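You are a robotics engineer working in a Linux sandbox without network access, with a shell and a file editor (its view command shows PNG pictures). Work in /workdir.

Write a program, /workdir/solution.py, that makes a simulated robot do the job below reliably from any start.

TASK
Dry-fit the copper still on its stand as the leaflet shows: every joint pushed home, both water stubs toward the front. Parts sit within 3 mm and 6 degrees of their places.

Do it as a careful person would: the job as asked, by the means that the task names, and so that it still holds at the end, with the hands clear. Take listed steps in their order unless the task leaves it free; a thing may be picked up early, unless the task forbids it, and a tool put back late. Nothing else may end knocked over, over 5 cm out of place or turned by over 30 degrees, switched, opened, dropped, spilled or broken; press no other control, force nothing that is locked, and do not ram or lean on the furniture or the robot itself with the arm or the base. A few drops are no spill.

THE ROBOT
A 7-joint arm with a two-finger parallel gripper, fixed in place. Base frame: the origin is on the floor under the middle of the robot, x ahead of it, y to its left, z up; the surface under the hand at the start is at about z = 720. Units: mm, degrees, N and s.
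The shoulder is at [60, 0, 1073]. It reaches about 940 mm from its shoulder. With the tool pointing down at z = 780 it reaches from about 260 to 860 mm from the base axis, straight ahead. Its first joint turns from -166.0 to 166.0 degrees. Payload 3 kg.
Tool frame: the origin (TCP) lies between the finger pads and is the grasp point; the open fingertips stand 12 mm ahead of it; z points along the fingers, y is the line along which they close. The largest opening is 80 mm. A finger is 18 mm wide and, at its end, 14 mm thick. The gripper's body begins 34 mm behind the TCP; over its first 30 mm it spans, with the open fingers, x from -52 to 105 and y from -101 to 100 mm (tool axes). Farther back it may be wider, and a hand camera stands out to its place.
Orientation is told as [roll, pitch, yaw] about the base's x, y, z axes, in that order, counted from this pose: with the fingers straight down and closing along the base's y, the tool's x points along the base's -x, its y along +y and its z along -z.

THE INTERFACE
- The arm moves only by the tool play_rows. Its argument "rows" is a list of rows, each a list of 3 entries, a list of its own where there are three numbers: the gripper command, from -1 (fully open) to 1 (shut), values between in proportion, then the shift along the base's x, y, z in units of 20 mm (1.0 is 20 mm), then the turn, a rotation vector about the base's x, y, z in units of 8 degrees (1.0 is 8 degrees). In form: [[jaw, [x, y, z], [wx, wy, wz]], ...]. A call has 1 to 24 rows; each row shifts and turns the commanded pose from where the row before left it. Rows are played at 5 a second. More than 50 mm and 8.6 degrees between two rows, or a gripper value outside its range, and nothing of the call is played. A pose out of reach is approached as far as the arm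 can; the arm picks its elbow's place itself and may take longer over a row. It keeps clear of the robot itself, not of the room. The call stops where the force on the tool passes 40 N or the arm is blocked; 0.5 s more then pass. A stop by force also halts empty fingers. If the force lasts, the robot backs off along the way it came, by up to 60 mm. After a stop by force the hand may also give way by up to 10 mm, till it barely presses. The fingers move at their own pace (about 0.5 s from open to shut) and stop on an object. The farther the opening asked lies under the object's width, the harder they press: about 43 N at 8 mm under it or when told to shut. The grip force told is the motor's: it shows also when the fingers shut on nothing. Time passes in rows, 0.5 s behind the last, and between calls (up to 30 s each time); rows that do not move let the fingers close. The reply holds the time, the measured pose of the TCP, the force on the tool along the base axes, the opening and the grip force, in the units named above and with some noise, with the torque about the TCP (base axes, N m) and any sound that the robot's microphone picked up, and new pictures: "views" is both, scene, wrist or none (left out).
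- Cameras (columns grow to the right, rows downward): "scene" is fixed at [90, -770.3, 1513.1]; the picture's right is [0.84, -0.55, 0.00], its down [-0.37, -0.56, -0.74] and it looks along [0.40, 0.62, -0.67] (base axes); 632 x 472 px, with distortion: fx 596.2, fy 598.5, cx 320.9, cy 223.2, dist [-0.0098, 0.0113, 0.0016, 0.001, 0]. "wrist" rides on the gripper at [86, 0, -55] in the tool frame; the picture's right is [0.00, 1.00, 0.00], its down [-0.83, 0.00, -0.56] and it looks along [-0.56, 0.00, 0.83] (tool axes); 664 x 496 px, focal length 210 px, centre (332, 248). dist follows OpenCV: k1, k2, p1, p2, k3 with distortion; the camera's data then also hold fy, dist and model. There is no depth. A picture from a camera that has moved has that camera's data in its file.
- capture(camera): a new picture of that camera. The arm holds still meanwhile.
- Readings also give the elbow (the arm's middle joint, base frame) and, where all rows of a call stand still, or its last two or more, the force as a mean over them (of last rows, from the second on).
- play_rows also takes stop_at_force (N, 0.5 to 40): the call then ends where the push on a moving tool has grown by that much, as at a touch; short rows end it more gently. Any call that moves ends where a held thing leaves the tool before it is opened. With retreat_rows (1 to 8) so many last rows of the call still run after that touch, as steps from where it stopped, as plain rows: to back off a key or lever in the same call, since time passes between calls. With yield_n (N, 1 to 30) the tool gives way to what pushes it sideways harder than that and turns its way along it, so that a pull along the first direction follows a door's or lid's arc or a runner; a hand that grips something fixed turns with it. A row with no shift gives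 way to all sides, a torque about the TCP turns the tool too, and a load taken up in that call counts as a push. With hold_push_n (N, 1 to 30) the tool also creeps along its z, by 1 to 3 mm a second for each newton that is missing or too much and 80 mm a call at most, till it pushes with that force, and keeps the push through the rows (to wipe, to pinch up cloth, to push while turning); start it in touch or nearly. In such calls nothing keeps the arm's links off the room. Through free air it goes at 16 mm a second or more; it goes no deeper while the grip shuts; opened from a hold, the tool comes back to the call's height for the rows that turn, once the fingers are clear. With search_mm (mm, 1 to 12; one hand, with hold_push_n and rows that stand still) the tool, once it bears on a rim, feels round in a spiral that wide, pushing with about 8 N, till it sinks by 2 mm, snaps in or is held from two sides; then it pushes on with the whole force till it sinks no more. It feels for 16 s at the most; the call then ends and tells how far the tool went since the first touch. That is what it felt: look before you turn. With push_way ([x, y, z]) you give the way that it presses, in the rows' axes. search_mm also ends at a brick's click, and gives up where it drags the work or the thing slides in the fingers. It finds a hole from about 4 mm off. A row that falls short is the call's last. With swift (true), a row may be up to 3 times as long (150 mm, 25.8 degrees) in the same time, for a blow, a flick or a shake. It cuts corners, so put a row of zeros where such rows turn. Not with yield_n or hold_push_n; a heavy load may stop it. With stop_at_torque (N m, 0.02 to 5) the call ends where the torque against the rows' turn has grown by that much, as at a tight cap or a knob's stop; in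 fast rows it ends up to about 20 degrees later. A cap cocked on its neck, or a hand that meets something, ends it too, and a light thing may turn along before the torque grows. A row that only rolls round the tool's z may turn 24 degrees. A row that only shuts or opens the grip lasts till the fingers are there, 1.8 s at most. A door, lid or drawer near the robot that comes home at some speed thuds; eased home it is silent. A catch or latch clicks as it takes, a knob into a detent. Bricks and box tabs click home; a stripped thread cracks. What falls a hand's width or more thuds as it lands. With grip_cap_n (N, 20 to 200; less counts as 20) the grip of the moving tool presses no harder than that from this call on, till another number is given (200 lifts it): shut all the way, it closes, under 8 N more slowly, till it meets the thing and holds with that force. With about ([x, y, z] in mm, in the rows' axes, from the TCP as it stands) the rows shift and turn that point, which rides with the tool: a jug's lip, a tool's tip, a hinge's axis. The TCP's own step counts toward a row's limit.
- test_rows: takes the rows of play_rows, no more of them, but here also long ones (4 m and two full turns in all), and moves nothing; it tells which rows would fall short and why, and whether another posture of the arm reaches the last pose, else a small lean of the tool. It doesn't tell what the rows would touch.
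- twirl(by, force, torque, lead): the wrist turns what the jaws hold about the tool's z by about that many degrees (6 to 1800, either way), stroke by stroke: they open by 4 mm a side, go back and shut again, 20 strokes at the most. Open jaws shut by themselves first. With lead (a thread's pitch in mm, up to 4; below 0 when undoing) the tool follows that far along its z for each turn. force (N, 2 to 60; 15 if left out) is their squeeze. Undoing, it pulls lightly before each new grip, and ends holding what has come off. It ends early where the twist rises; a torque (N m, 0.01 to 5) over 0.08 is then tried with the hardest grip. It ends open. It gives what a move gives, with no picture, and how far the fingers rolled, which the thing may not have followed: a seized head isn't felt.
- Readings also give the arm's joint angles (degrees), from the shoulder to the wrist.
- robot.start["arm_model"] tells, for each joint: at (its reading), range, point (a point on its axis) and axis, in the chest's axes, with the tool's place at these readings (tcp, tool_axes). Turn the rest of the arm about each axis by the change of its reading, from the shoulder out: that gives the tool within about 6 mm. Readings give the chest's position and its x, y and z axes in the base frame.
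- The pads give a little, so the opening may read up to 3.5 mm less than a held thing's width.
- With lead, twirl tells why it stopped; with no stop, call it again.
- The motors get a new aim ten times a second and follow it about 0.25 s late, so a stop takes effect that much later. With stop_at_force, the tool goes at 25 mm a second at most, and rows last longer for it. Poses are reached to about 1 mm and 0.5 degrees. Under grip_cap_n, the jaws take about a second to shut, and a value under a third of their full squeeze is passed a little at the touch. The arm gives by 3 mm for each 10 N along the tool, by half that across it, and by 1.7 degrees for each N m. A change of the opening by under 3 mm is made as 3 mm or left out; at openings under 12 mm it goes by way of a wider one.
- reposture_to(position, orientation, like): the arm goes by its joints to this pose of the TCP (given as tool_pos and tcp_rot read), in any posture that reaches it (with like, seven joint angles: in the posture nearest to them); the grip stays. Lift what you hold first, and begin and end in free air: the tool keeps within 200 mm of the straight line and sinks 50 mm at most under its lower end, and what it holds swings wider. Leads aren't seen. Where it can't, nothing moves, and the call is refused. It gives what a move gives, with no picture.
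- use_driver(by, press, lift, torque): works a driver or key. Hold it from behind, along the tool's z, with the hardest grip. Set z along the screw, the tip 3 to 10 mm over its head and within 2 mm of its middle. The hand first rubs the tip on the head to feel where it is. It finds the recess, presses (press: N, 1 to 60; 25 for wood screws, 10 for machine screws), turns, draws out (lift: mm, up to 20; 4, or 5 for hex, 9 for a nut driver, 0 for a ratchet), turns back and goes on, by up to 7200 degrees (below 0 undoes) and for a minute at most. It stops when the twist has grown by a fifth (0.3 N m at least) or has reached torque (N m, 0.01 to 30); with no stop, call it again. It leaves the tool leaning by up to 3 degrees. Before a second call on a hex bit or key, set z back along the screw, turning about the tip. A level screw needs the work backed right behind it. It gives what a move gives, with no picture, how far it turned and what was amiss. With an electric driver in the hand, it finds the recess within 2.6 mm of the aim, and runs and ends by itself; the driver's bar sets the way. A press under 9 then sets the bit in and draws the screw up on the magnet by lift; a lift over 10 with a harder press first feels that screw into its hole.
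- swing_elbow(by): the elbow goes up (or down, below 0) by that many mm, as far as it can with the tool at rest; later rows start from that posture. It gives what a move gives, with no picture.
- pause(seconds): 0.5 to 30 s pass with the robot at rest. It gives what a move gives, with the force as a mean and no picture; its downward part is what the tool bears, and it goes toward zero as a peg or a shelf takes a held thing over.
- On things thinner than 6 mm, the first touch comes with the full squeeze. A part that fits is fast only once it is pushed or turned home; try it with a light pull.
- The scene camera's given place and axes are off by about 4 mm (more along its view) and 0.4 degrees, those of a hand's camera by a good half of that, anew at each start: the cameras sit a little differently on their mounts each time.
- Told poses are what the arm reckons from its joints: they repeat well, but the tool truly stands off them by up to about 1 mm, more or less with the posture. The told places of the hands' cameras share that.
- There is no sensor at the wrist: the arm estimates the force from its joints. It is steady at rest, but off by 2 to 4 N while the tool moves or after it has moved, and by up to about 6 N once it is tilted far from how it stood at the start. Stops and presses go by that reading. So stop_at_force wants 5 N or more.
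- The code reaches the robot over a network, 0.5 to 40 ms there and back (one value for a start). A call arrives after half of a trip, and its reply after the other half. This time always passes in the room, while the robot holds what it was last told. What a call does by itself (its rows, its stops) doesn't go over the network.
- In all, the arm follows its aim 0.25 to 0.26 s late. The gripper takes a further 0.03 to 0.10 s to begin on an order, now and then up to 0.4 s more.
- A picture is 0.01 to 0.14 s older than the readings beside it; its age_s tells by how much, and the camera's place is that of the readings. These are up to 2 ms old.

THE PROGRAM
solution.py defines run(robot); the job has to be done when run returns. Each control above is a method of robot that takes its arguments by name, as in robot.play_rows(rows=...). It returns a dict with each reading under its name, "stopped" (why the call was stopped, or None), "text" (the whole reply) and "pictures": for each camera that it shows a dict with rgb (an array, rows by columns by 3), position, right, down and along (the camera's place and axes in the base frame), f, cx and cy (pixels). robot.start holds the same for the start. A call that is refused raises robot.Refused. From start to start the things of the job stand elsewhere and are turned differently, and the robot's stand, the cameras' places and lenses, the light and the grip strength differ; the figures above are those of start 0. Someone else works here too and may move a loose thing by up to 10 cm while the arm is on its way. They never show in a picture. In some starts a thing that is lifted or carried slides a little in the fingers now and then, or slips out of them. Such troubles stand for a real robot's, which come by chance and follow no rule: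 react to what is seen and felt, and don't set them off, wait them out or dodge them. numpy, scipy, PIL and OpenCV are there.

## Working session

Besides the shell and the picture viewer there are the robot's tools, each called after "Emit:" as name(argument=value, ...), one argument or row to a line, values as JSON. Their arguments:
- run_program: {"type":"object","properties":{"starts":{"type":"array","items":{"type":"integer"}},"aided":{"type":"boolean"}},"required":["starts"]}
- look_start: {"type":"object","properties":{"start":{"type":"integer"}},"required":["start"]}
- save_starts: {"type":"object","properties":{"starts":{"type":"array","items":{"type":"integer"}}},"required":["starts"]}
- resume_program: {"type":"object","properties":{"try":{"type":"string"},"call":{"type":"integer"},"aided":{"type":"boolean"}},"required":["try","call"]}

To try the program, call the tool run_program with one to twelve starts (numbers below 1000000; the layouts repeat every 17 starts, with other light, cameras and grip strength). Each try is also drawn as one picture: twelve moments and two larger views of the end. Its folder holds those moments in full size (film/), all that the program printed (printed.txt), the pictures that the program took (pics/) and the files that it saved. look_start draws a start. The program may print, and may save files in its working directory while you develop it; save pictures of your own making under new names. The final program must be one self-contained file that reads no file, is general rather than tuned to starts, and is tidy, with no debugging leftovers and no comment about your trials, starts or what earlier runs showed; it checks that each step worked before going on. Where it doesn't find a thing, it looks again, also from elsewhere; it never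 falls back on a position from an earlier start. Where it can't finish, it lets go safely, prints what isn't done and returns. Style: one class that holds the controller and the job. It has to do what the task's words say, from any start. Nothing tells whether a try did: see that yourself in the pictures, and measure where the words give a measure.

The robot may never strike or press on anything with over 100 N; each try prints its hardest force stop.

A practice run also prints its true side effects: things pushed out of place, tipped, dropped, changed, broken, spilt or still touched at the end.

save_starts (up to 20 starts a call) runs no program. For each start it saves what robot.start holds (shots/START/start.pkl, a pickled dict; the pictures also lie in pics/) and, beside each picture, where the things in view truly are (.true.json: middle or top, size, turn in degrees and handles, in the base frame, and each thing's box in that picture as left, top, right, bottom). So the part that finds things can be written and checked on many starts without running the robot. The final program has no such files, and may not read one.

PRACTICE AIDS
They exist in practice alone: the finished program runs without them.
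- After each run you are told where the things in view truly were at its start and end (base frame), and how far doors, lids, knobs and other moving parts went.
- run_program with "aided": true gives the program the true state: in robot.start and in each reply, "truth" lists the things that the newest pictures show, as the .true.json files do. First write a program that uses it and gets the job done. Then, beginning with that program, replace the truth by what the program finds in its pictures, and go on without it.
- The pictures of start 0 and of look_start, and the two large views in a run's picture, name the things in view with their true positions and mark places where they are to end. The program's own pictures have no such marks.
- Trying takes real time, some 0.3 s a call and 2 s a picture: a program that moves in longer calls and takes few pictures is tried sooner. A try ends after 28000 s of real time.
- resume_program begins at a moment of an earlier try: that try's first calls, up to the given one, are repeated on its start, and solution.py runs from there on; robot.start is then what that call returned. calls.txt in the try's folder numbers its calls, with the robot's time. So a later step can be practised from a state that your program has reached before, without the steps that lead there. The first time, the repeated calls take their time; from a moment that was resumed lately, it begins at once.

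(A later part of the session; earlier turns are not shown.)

View /tmp/a.png

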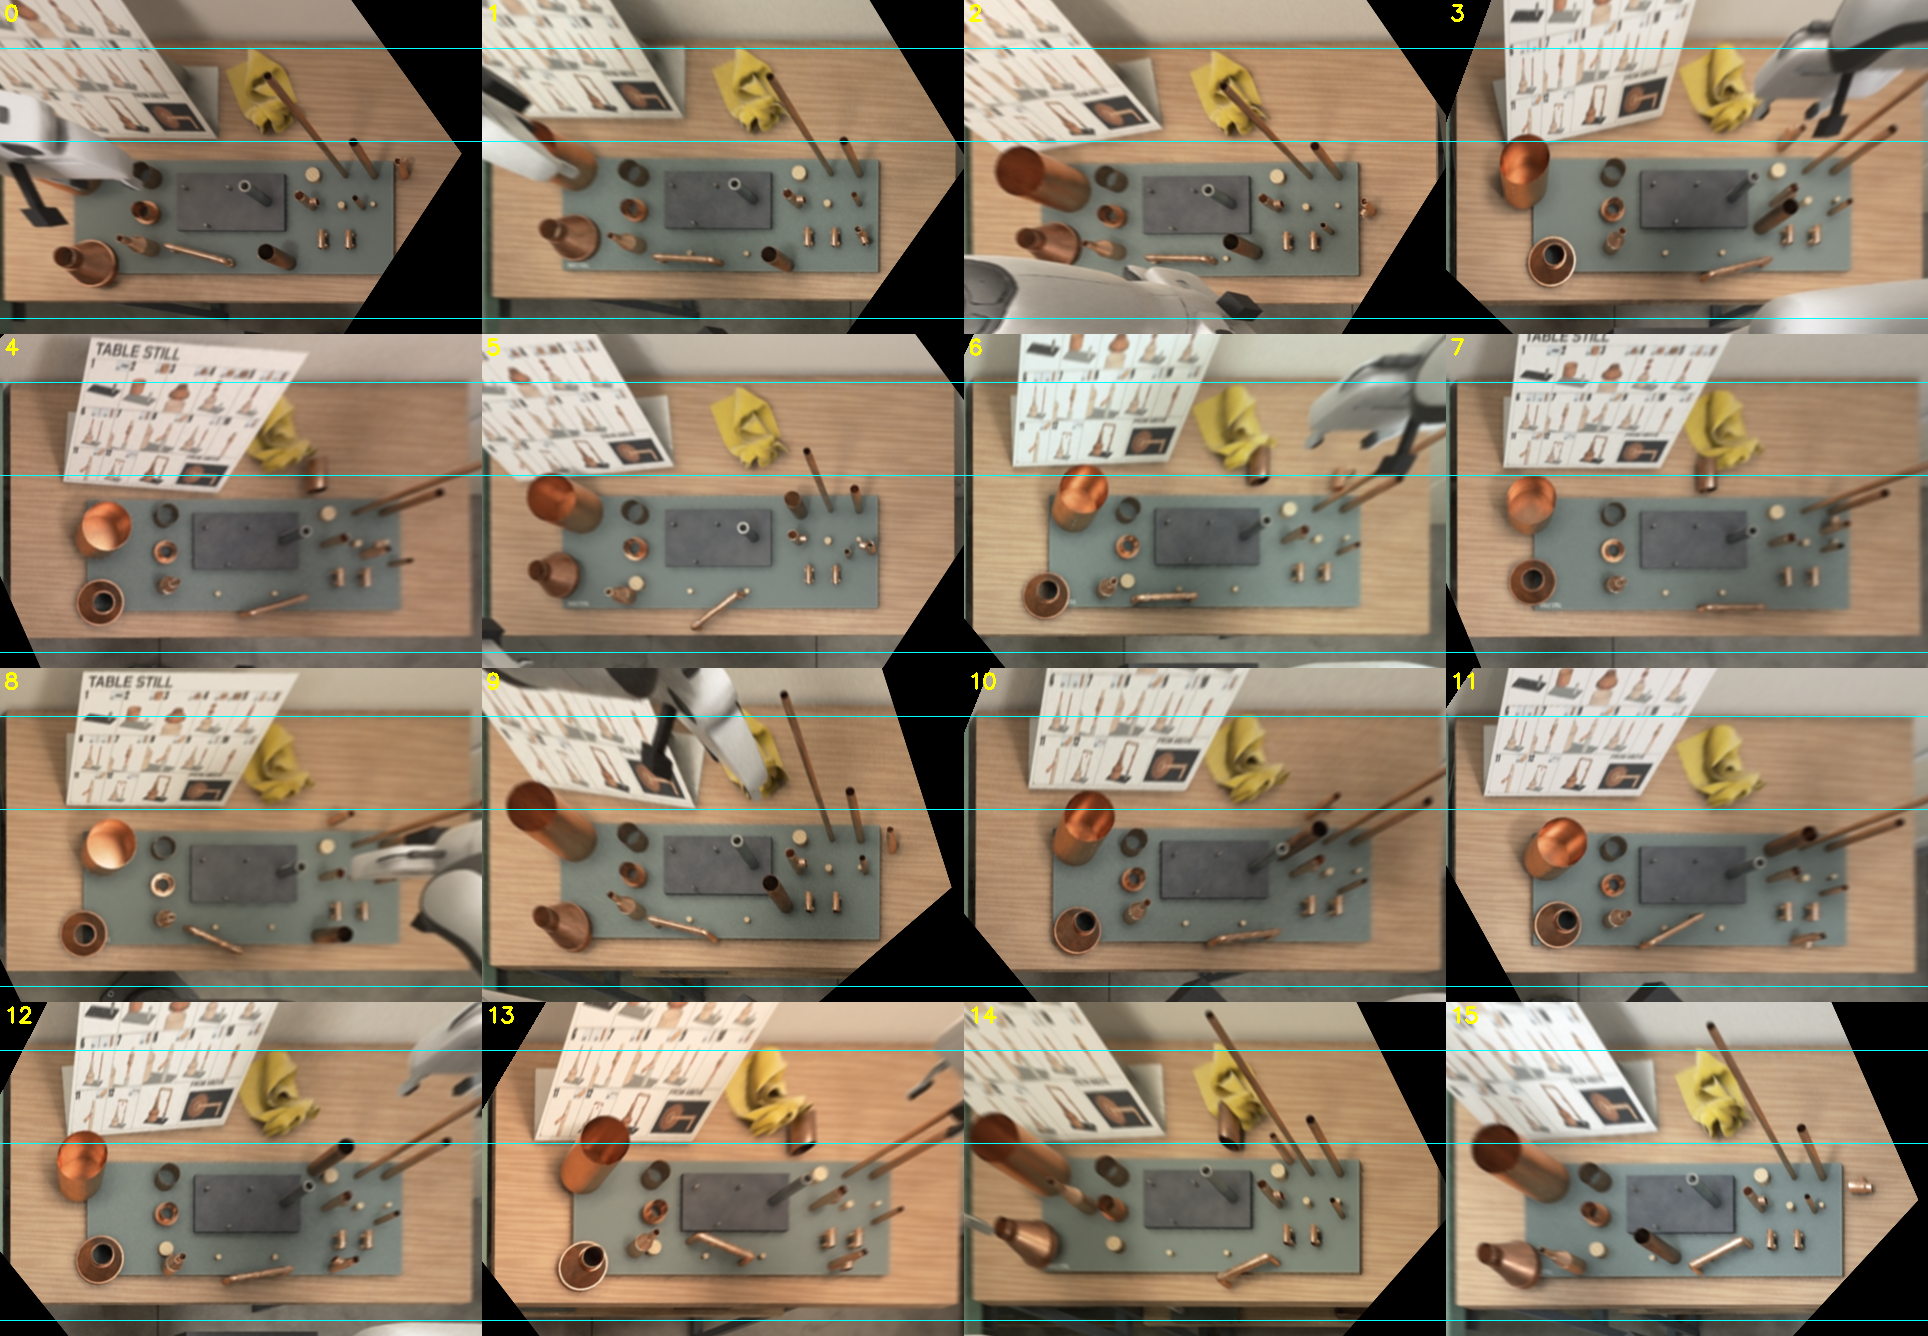

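```bash
cd /workdir; ls -la dev dev/src; cat dev/build.sh; cat dev/src/00_head.py
```

```text
dev:
total 3348
drwxr-xr-x 3 agent agent    4096 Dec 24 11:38 .
drwxr-xr-x 8 agent agent    4096 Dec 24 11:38 ..
-rw-r--r-- 1 agent agent    2497 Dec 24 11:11 base.py
-rwxr-xr-x 1 agent agent     278 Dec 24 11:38 build.sh
-rw-r--r-- 1 agent agent     781 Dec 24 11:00 cam.py
-rw-r--r-- 1 agent agent    5580 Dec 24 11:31 dims.py
-rw-r--r-- 1 agent agent    6799 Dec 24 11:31 fit0.py
-rw-r--r-- 1 agent agent    1449 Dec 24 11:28 kin.py
-rw-r--r-- 1 agent agent 3334852 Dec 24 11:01 leaflet.png
drwxr-xr-x 2 agent agent    4096 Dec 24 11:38 src
-rw-r--r-- 1 agent agent   38107 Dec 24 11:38 still.py
-rw-r--r-- 1 agent agent    1848 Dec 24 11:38 util.py

dev/src:
total 56
drwxr-xr-x 2 agent agent  4096 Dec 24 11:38 .
drwxr-xr-x 3 agent agent  4096 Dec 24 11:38 ..
-rw-r--r-- 1 agent agent  6839 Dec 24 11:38 00_head.py
-rw-r--r-- 1 agent agent 14266 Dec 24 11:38 10_arm.py
-rw-r--r-- 1 agent agent 12574 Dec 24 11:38 20_see.py
-rw-r--r-- 1 agent agent  4428 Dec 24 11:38 30_kit.py
#!/bin/bash
# build.sh [extra.py] : concatenates sources; dev/still.py is importable, solution.py gets the extra debug tail
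cd /workdir; cat dev/src/*.py > dev/still.py; cp dev/still.py solution.py
for f in "$@"; do cat $f >> solution.py; done
python3 -m py_compile solution.py
"""Dry-fits the copper table still on its stand, in the order of the leaflet.

The wrist camera is calibrated on the stand, and every part is found and measured by fitting its
outline to the pictures. Grasps and paths are planned against a model of the arm and the table.
Lengths are in mm, angles in degrees; a pose is a 4 x 4 matrix in the robot's base frame.
"""
from itertools import product
from types import SimpleNamespace as Record

import cv2
import numpy as np
from numpy.linalg import inv, norm
from scipy.spatial import cKDTree
from scipy.spatial.transform import Rotation

X, Y, Z = np.eye(3)


def shift(vector):
    """The pose that only shifts."""
    pose = np.eye(4)
    pose[:3, 3] = vector
    return pose


def turn(axis, degrees=1.0, about=(0, 0, 0)):
    """The pose that turns by axis * degrees about a point."""
    pose = np.eye(4)
    pose[:3, :3] = Rotation.from_rotvec(np.asarray(axis, float) * degrees, degrees=True).as_matrix()
    pose[:3, 3] = about - pose[:3, :3] @ about
    return pose


def apply(pose, points):
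    return np.asarray(points, float) @ pose[:3, :3].T + pose[:3, 3]


def difference(a, b):
    """The shift and the rotation vector that lead from pose a to pose b."""
    return b[:3, 3] - a[:3, 3], Rotation.from_matrix(b[:3, :3] @ a[:3, :3].T).as_rotvec(degrees=True)


def moved(pose, step, spin):
    """The pose shifted by step and turned about its own origin by the rotation vector spin."""
    return shift(step) @ turn(spin, about=pose[:3, 3]) @ pose


def between(a, b, share):
    step, spin = difference(a, b)
    return moved(a, step * share, spin * share)


def angle(a, b):
    return np.degrees(np.arctan2(norm(np.cross(a, b)), np.dot(a, b)))


def bearing(vector):
    return np.degrees(np.arctan2(vector[1], vector[0]))


def wrap(degrees):
    return (degrees + 180) % 360 - 180


def lathe(profile, bores=(0, 0), smooth=(), frame=np.eye(4)):
    """A turned shell: its (radius, height) corners, its end bores and the corners that show no edge."""
    return Record(profile=np.array(profile, float), bores=bores, smooth=smooth, frame=frame)


def tube(radius, length, bore):
    return lathe([(radius, 0), (radius, length)], (bore, bore))


def shape(*lathes, boxes=()):
    """A body made of turned shells and boxes, with points spread over its surface."""
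    points = [np.zeros((0, 3))]
    for shell in lathes:
        for a, b in zip(shell.profile, shell.profile[1:]):
            for radius, height in np.linspace(a, b, int(norm(b - a) / 5) + 2):
                around = np.linspace(0, 2 * np.pi, 4 * int(radius / 3 + 2), endpoint=False)
                ring = np.c_[radius * np.cos(around), radius * np.sin(around), 0 * around + height]
                points.append(apply(shell.frame, ring))
    return Record(lathes=lathes, boxes=np.array(boxes, float).reshape(-1, 2, 3), points=np.vstack(points))


# The parts, each with its origin in the middle of its foot.
ALONG_X = turn(Y, 90)
BRANCH = shift((0, 0, 29)) @ ALONG_X
SHAPES = {
    "boiler": shape(lathe([(59.8, 0), (59.8, 85.4)], (0, 58.65))),
    "cone": shape(lathe([(61.2, 0), (61.2, 9.3), (57, 9.3), (30.2, 45.9), (26.2, 46), (26.2, 58.5)],
                        (60, 24.75), smooth=(4,))),
    "collar": shape(tube(28.6, 26.6, 27.35)),
    "cap": shape(lathe([(26, 0), (26, 11), (30, 11.1), (30, 12.3), (22.5, 12.3), (22.5, 27.3)],
                       (24.8, 21.3), smooth=(1, 2, 4))),
    "column": shape(tube(20.5, 80.3, 19.2)),
    "reducer": shape(lathe([(22.15, 0), (22.15, 31.4), (10.7, 49), (9.05, 50.7), (9.05, 68)],
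                           (20.8, 7.75), smooth=(2,))),
    "stub": shape(tube(7.9, 46, 6.9)),
    "pipe": shape(tube(7.85, 273.9, 6.9)),
    "jacket": shape(tube(11, 120, 10.15)),
    "tee": shape(lathe([(12.3, 0), (12.3, 40), (8.95, 44), (8.95, 57.7)], (10.95, 7.9), smooth=(1, 2)),
                 lathe([(8.95, 11), (8.95, 26.7)], (0, 7.9), smooth=(0,), frame=BRANCH)),
    "swan neck": shape(
        lathe([(9, -66), (9, -50), (7.8, -49.9), (7.8, 49.9), (9, 50), (9, 66)], smooth=(0, 2, 3, 5),
              frame=shift((0, 0, 27.1)) @ ALONG_X),
        *[lathe([(9.1, 0), (9.1, 16)], (7.9, 0), smooth=(1,), frame=shift((x, 0, 0))) for x in (-75, 75)],
        *[lathe([(8, -8), (8, 8)], smooth=(0, 1), frame=shift((73 * side, 0, 24.5)) @ turn(Y, -45 * side))
          for side in (-1, 1)]),
}

# The kit's frame lies on the board under the middle of the stand; x runs from the boiler to the
# condenser and y to the back.
BOILER_AT, SOCKET_AT = np.array([-55.0, 0, 0]), np.array([95.0, 0, 0])
BOARD, PLATE = ((-420, -185, -12), (420, 115, 0)), ((-140, -75, 0), (140, 75, 10))
TABLE_LEVEL, WALL_AT = -12, 430
STAND = shape(lathe([(14, 10), (14, 80.4)], (0, 9.05), frame=shift(SOCKET_AT)), boxes=[PLATE, BOARD])
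FITTINGS = np.zeros((0, 3))

# The arm: modified Denavit-Hartenberg rows (a, d, alpha, sign and offset of the reading).
LINKS = ((0, 0, 0, 1, 0), (0, 0, -90, 1, 0), (0, 316, 90, 1, 0), (82.5, 0, 90, -1, 0),
         (-82.5, 384, -90, 1, 0), (0, 0, 90, -1, 180), (88, 0, 90, 1, 0))
FLANGE = shift((0, 0, 207)) @ turn(Z, 180)
JOINT_RANGE = np.array([(-145, 145), (-85, 85), (-145, 145), (38, 166), (-145, 145), (-20, 140), (-191, 101)], float)
EASY_POSTURE = np.array([0, 0, 0, 115, 0, 65, -45.0])
ARM_BALLS = np.array([  # link, centre and radius
    (2, 0, 0, -150, 62), (2, 0, 0, -80, 62), (2, 82, 60, 0, 60), (3, 0, 0, 0, 60), (3, 0, 0, 60, 60),
    (3, -82, 70, 0, 62), (4, 0, 0, -250, 62), (4, 0, 20, -200, 60), (4, 0, 70, -150, 42), (4, 0, 85, -100, 38),
    (4, 0, 90, -50, 40), (4, 0, 80, 0, 54), (4, 0, 35, 0, 56), (5, 0, 0, 8, 56), (5, 45, 5, 0, 52),
    (5, 88, 38, 0, 48), (5, 88, 5, 0, 48), (5, 88, -25, 0, 48)], float)
HAND_BOXES = np.array([
    ((-21, -102, -104), (21, 102, -35)), ((-53, -19, -88), (-20, 19, -46)), ((-32, -32, -112), (32, 32, -70)),
    ((-30, -92, -150), (30, 104, -104)), ((-44, -22, -165), (44, 22, -110)), ((-36, -36, -165), (36, 36, -110)),
    ((20, -9, -104), (55, 9, -78)), ((55, -9, -92), (80, 9, -66)), ((74, -14, -87), (108, 14, -52))], float)
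FINGER_BOXES = np.array([((-9, 0, -9), (9, 14, 12)), ((-10, 6, -20), (10, 22, -9)), ((-11, 9, -36), (11, 27, -20))], float)
FINGERS_DOWN = turn(Y, 180)
CAMERA_MOUNT = shift((85.5, 0, -55)) @ turn(Y, -34.23) @ turn(Z, 90)


class Setback(Exception):
    """A step did not work out."""


class StillBuilder:
    """The controller and the job."""

    def __init__(self, robot):
        self.robot = robot
        self.reading = robot.start
        self.aim = self.tool
        self.opening = 80.0
        model = robot.start["arm_model"]
        self.shoulder = np.add(robot.start["chest position"], model["point"][0])
        self.mount = CAMERA_MOUNT
        self.kit = None
        self.parts = []
        self.held = None
        self.clutter = np.zeros((0, 3))
```

```bash
cd /workdir; cat dev/src/10_arm.py
```

```text
    # ---------------------------------------------------------------- the arm's model

    def link_frames(self, joints):
        """The frames of the seven links and of the tool, for an array of postures."""
        joints = np.atleast_2d(joints)
        frame, frames = shift(self.shoulder), []
        for reading, (a, d, alpha, sign, offset) in zip(joints.T, LINKS):
            theta, alpha = np.radians(sign * reading + offset), np.radians(alpha)
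            c, s, ca, sa = np.cos(theta), np.sin(theta), np.cos(alpha), np.sin(alpha)
            step = np.zeros((len(joints), 4, 4))
            step[:, :3, 0] = np.stack([c, s * ca, s * sa], 1)
            step[:, :3, 1] = np.stack([-s, c * ca, c * sa], 1)
            step[:, :, 2:] = ((0, a), (-sa, -sa * d), (ca, ca * d), (0, 1))
            frame = frame @ step
            frames.append(frame)
        return np.stack(frames + [frame @ FLANGE], 1)

    def tool_at(self, joints):
        return self.link_frames(joints)[0, 7]

    def solve(self, joints, pose, rounds=6, relax=0.0):
        """Leads postures to a tool pose by least joint motion; tells which of them arrive."""
        joints = np.array(joints, float, ndmin=2)
        signs = np.array([link[3] for link in LINKS])[:, None]
        half_range = np.ptp(JOINT_RANGE, axis=1) / 2
        for left in range(rounds, -1, -1):
            frames = self.link_frames(joints)
            tool, axes = frames[:, 7], frames[:, :7, :3, 2] * signs
            spin = Rotation.from_matrix(pose[:3, :3] @ tool[:, :3, :3].transpose(0, 2, 1)).as_rotvec()
            error = np.c_[(pose[:3, 3] - tool[:, :3, 3]) / 300, spin]
            if not left or (not relax and abs(error).max() < 3e-4):
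                break
            levers = (tool[:, None, :3, 3] - frames[:, :7, :3, 3]) / 300
            jacobian = np.concatenate([np.cross(axes, levers), axes], 2)
            inverse = jacobian @ inv(jacobian.transpose(0, 2, 1) @ jacobian + 1e-3 * np.eye(6))
            step = np.degrees(inverse @ error[..., None])
            if relax and left > 3:
                off = (joints - JOINT_RANGE.mean(1)) / half_range
                wish = (relax * ((EASY_POSTURE - joints) * (0.3, 1, 1, 0, 0.3, 0.3, 0) - 150 * off ** 7))[..., None]
                step += wish - inverse @ (jacobian.transpose(0, 2, 1) @ wish)
            joints += step[..., 0] / np.maximum(1, abs(step).max(1) / 25)
            if relax:
                joints = np.clip(joints, *JOINT_RANGE.T)
        inside = ((joints >= JOINT_RANGE[:, 0] - 3) & (joints <= JOINT_RANGE[:, 1] + 3)).all(1)
        return joints, inside & (norm(error, axis=1) < 4e-3)

    def postures(self, pose):
        """Different postures that reach a pose, the handiest first."""
        way = bearing(pose[:3, 3] - 200 * pose[:3, 2] - self.shoulder)
        seeds = [(way + swing, 10, -swing, 115, roll, 65, wrist)
                 for swing, roll, wrist in product((-45, 45), (-70, 0, 70), (-140, -45, 50))]
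        eased, ok = self.solve(seeds + [self.joints], pose, 22, relax=0.2)
        found = list(eased[ok])
        found += list(np.compress(*self.solve(self.joints, pose, 12)[::-1], axis=0))
        if found:
            swung = [best + (swing, 0, -swing, 0, 0, 0, 0) for best in found[:1] for swing in (-50, 50)]
            found += list(np.compress(*self.solve(swung, pose, 10)[::-1], axis=0))
        different = []
        for joints in sorted(found, key=self.awkwardness):
            if all(abs(joints - other).max() > 15 for other in different):
                different.append(joints)
        return different[:5]

    def awkwardness(self, joints):
        off = (joints - JOINT_RANGE.mean(1)) / np.ptp(JOINT_RANGE, axis=1) * 2
        return (off ** 6).sum() + (joints[2] / 90) ** 2 + abs(joints - self.joints).max() / 150

    def follow(self, joints, poses):
        """The postures that the arm passes along these poses, or None where it cannot."""
        passed = []
        for pose in poses:
            (joints,), (ok,) = self.solve(joints, pose)
            if not ok:
                return None
            passed.append(joints)
        return np.array(passed)

    @staticmethod
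    def line(*corners, spacing=20):
        """Poses along straight lines through the corners."""
        poses = [corners[0]]
        for a, b in zip(corners, corners[1:]):
            step, spin = difference(a, b)
            count = int(max(norm(step), 3 * norm(spin)) / spacing) + 1
            poses += [between(a, b, (i + 1) / count) for i in range(count)]
        return poses

    # ---------------------------------------------------------------- room to move in

    def obstacles(self, without=()):
        """Points on all that stands on the table, and on the robot's own foot."""
        foot = shape(lathe([(105, -340), (100, -200), (75, -150), (75, -40)])).points[::5] + self.shoulder
        clouds = [foot, self.clutter]
        if self.kit is not None:
            leaflet = [(x, 178 + 0.5 * up, TABLE_LEVEL + 0.866 * up)
                       for x in range(-480, -35, 12) for up in range(0, 330, 12)]
            clouds += [apply(self.kit, cloud) for cloud in (STAND.points, FITTINGS, leaflet)]
        clouds += [apply(part.pose, SHAPES[part.kind].points) for part in self.parts
                   if part is not self.held and not any(part is other for other in without)]
        return cKDTree(np.vstack(clouds))

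    def headroom(self, points):
        """How far points are from the table, the board, the stand's plate and the wall behind."""
        if self.kit is None:
            return points[..., 2] - 1020
        local = apply(inv(self.kit), points)
        slabs = self.box_distance(local.reshape(-1, 3), STAND.boxes).reshape(local.shape[:-1])
        return np.minimum.reduce([slabs, local[..., 2] - TABLE_LEVEL, WALL_AT - local[..., 1]])

    @staticmethod
    def box_distance(points, boxes):
        outside = np.maximum(boxes[:, 0] - points[:, None], points[:, None] - boxes[:, 1])
        return (norm(np.maximum(outside, 0), axis=2) + np.minimum(outside.max(2), 0)).min(1)

    @staticmethod
    def finger_boxes(opening):
        left = FINGER_BOXES + opening / 2 * Y
        return np.concatenate([left, np.sort(left * (1, -1, 1), axis=1)])

    def gap(self, pose, boxes, cloud, floor=True):
        """The least distance from boxes that ride on the tool to the obstacles (60 at most)."""
        low, high = boxes.min((0, 1)), boxes.max((0, 1))
        near = cloud.query_ball_point(apply(pose, (low + high) / 2), norm(high - low) / 2 + 60)
        points = apply(inv(pose), cloud.data[near])
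        points = points[((points > low - 60) & (points < high + 60)).all(1)]
        least = self.box_distance(points, boxes).min(initial=60)
        if floor:
            corners = np.stack([boxes[:, pick, range(3)] for pick in product((0, 1), repeat=3)])
            least = min(least, self.headroom(apply(pose, corners)).min())
        return least

    def arm_gap(self, postures, cloud):
        """The least distance from the arm's links to the obstacles, for each posture."""
        frames = self.link_frames(postures)[:, ARM_BALLS[:, 0].astype(int)]
        centres = (frames[..., :3, :3] @ ARM_BALLS[:, 1:4, None])[..., 0] + frames[..., :3, 3]
        distance = np.minimum(cloud.query(centres, distance_upper_bound=130)[0], self.headroom(centres))
        return (distance - ARM_BALLS[:, 4]).min(1)

    def all_gap(self, joints, cloud):
        """The least distance from the arm, the hand and what it holds to the obstacles."""
        pose = self.tool_at(joints)
        least = min(self.arm_gap(joints, cloud)[0], self.gap(pose, HAND_BOXES, cloud),
                    self.gap(pose, self.finger_boxes(self.reading["width"]), cloud))
        if self.held:
            points = apply(pose @ self.held.in_hand, SHAPES[self.held.kind].points[::3])
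            least = min(least, cloud.query(points, distance_upper_bound=60)[0].min(), self.headroom(points).min())
        return least

    def route(self, goal):
        """Postures that lead from the present one to the goal, well clear of everything."""
        cloud, start = self.obstacles(), self.joints
        ends = [(joints, self.tool_at(joints), self.all_gap(joints, cloud)) for joints in (start, goal)]

        def raised(end, height, inward):
            joints, pose, _ = end
            toward = (self.shoulder - pose[:3, 3]) * (1, 1, 0)
            pose = shift(Z * max(0, height - pose[2, 3]) + toward * inward / norm(toward)) @ pose
            (joints,), (ok,) = self.solve(joints, pose, 12)
            return joints if ok else self.solve(joints, pose, 16, relax=0.1)[0][0]

        def clear(path, margin):
            for joints in path[::2]:
                place = self.tool_at(joints)[:3, 3]
                allowed = min([margin] + [gap - 2 + 0.1 * norm(place - pose[:3, 3]) for _, pose, gap in ends])
                if self.all_gap(joints, cloud) < allowed:
                    return False
            return True

        top = max(pose[2, 3] for _, pose, _ in ends)
        tucked = np.array([0, -25, 0, 105, 0, 100, 0.0]) + (start + goal) / 2 * (1, 0, 0, 0, 0, 0, 1)
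        choices = [(None, 0, False)] + [(top + up, inward, via) for via, inward, up in
                                        product((False, True), (0, 70, 150), (0, 50, 110, 180, 260, 340))]
        for margin, (height, inward, via) in product((30, 14), choices):
            stops = [start, goal]
            if height is not None:
                stops[1:1] = [raised(ends[0], height, inward)] + [tucked] * via + [raised(ends[1], height, inward)]
            legs = [np.linspace(a, b, int(abs(b - a).max() / 1.5) + 2)[1:] for a, b in zip(stops, stops[1:])]
            if all(clear(leg, margin) for leg in legs):
                return np.vstack(legs)
        raise Setback("no clear way for the arm")

    # ---------------------------------------------------------------- motion

    @property
    def tool(self):
        pose = shift(self.reading["tool_pos"])
        pose[:3, :3] = Rotation.from_euler("xyz", self.reading["tcp_rot"], degrees=True).as_matrix()
        return pose @ FINGERS_DOWN

    @property
    def joints(self):
        return np.array(self.reading["joint angles"], float)

    def play(self, poses, rest=0, **options):
        """Moves through the poses, one a row. Tells whether the move ran to its end."""
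        poses = list(poses)
        poses += [poses[-1] if poses else self.aim] * rest
        for first in range(0, len(poses), 24):
            batch = [self.aim] + poses[first:first + 24]
            steps = [difference(a, b) for a, b in zip(batch, batch[1:])]
            rows = [[1 - self.opening / 40, (step / 20).tolist(), (spin / 8).tolist()] for step, spin in steps]
            self.reading = self.robot.play_rows(rows=rows, **options)
            self.aim = batch[-1]
            if self.reading["stopped"]:
                self.aim = self.tool
                return False
        return True

    def paced(self, poses, pace):
        """Rows along a chain of poses: at most `pace` mm each, with a gentle start and end."""
        poses = [self.aim] + list(poses)
        steps = [difference(a, b) for a, b in zip(poses, poses[1:])]
        clock = np.cumsum([0] + [max(norm(step) / pace, norm(spin) / 7.5, 1e-6) for step, spin in steps])
        count = int(clock[-1] + (2 if pace > 12 and clock[-1] > 0.4 else 1))
        share = np.minimum(1, np.minimum(np.arange(1, count + 1), np.arange(count, 0, -1)) / (2 if pace > 12 else 1))
        marks = np.interp(np.cumsum(share) / share.sum() * clock[-1], clock, range(len(poses)))
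        index = np.minimum(marks.astype(int), len(poses) - 2)
        return [between(poses[i], poses[i + 1], mark - i) for i, mark in zip(index, marks)]

    def glide(self, *poses, pace=25, rest=0):
        """Moves along straight lines through free air."""
        if not self.play(self.paced(poses, pace), rest):
            raise Setback(self.reading["stopped"])

    def settle(self, pose, within=0.6):
        """Moves to a pose in free air and takes out what the arm stays off it."""
        self.glide(pose, pace=15, rest=1)
        for _ in range(3):
            step, spin = difference(self.tool, pose)
            if norm(step) < within and norm(spin) < within:
                break
            self.play([moved(self.aim, step, spin)], rest=1)
            if norm(step) > 1.3 or norm(spin) > 0.7:
                self.aim = pose

    def travel(self, goal):
        """Takes the arm to a posture."""
        path = self.route(goal)
        while len(path):
            poses = self.link_frames(path)[:, 7]
            joints, count = self.joints, 0
            for wanted, pose in zip(path, poses):
                (joints,), (ok,) = self.solve(joints, pose)
                if not ok or abs(joints - wanted).max() > 9:
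                    break
                count += 1
            if count == len(path) or count >= 20:
                count = count if count == len(path) else count - 5
                self.glide(*poses[:count], pace=32 if self.held else 45)
            else:
                count = min(len(path), count + 18)
                self.reposture(path[count - 1], poses[:count])
            path = path[count:]
        if norm(difference(self.tool, self.aim)[0]) > 3:
            self.play([], rest=3)
            pose, self.aim = self.aim, self.tool
            self.glide(pose, rest=1)

    def reposture(self, joints, poses):
        """A short stretch by the joints, where the elbow has to go another way than it would."""
        angles = Rotation.from_matrix((poses[-1] @ FINGERS_DOWN)[:3, :3]).as_euler("xyz", degrees=True)
        try:
            self.reading = self.robot.reposture_to(position=poses[-1][:3, 3].tolist(), orientation=angles.tolist(),
                                                   like=joints.tolist())
        except self.robot.Refused:
            self.glide(*poses)
            return
        self.aim = poses[-1]
        if self.reading["stopped"]:
            self.aim = self.tool
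            raise Setback(self.reading["stopped"])

    def set_fingers(self, opening):
        self.opening = float(np.clip(opening, 0, 80))
        self.play([], rest=2)
```

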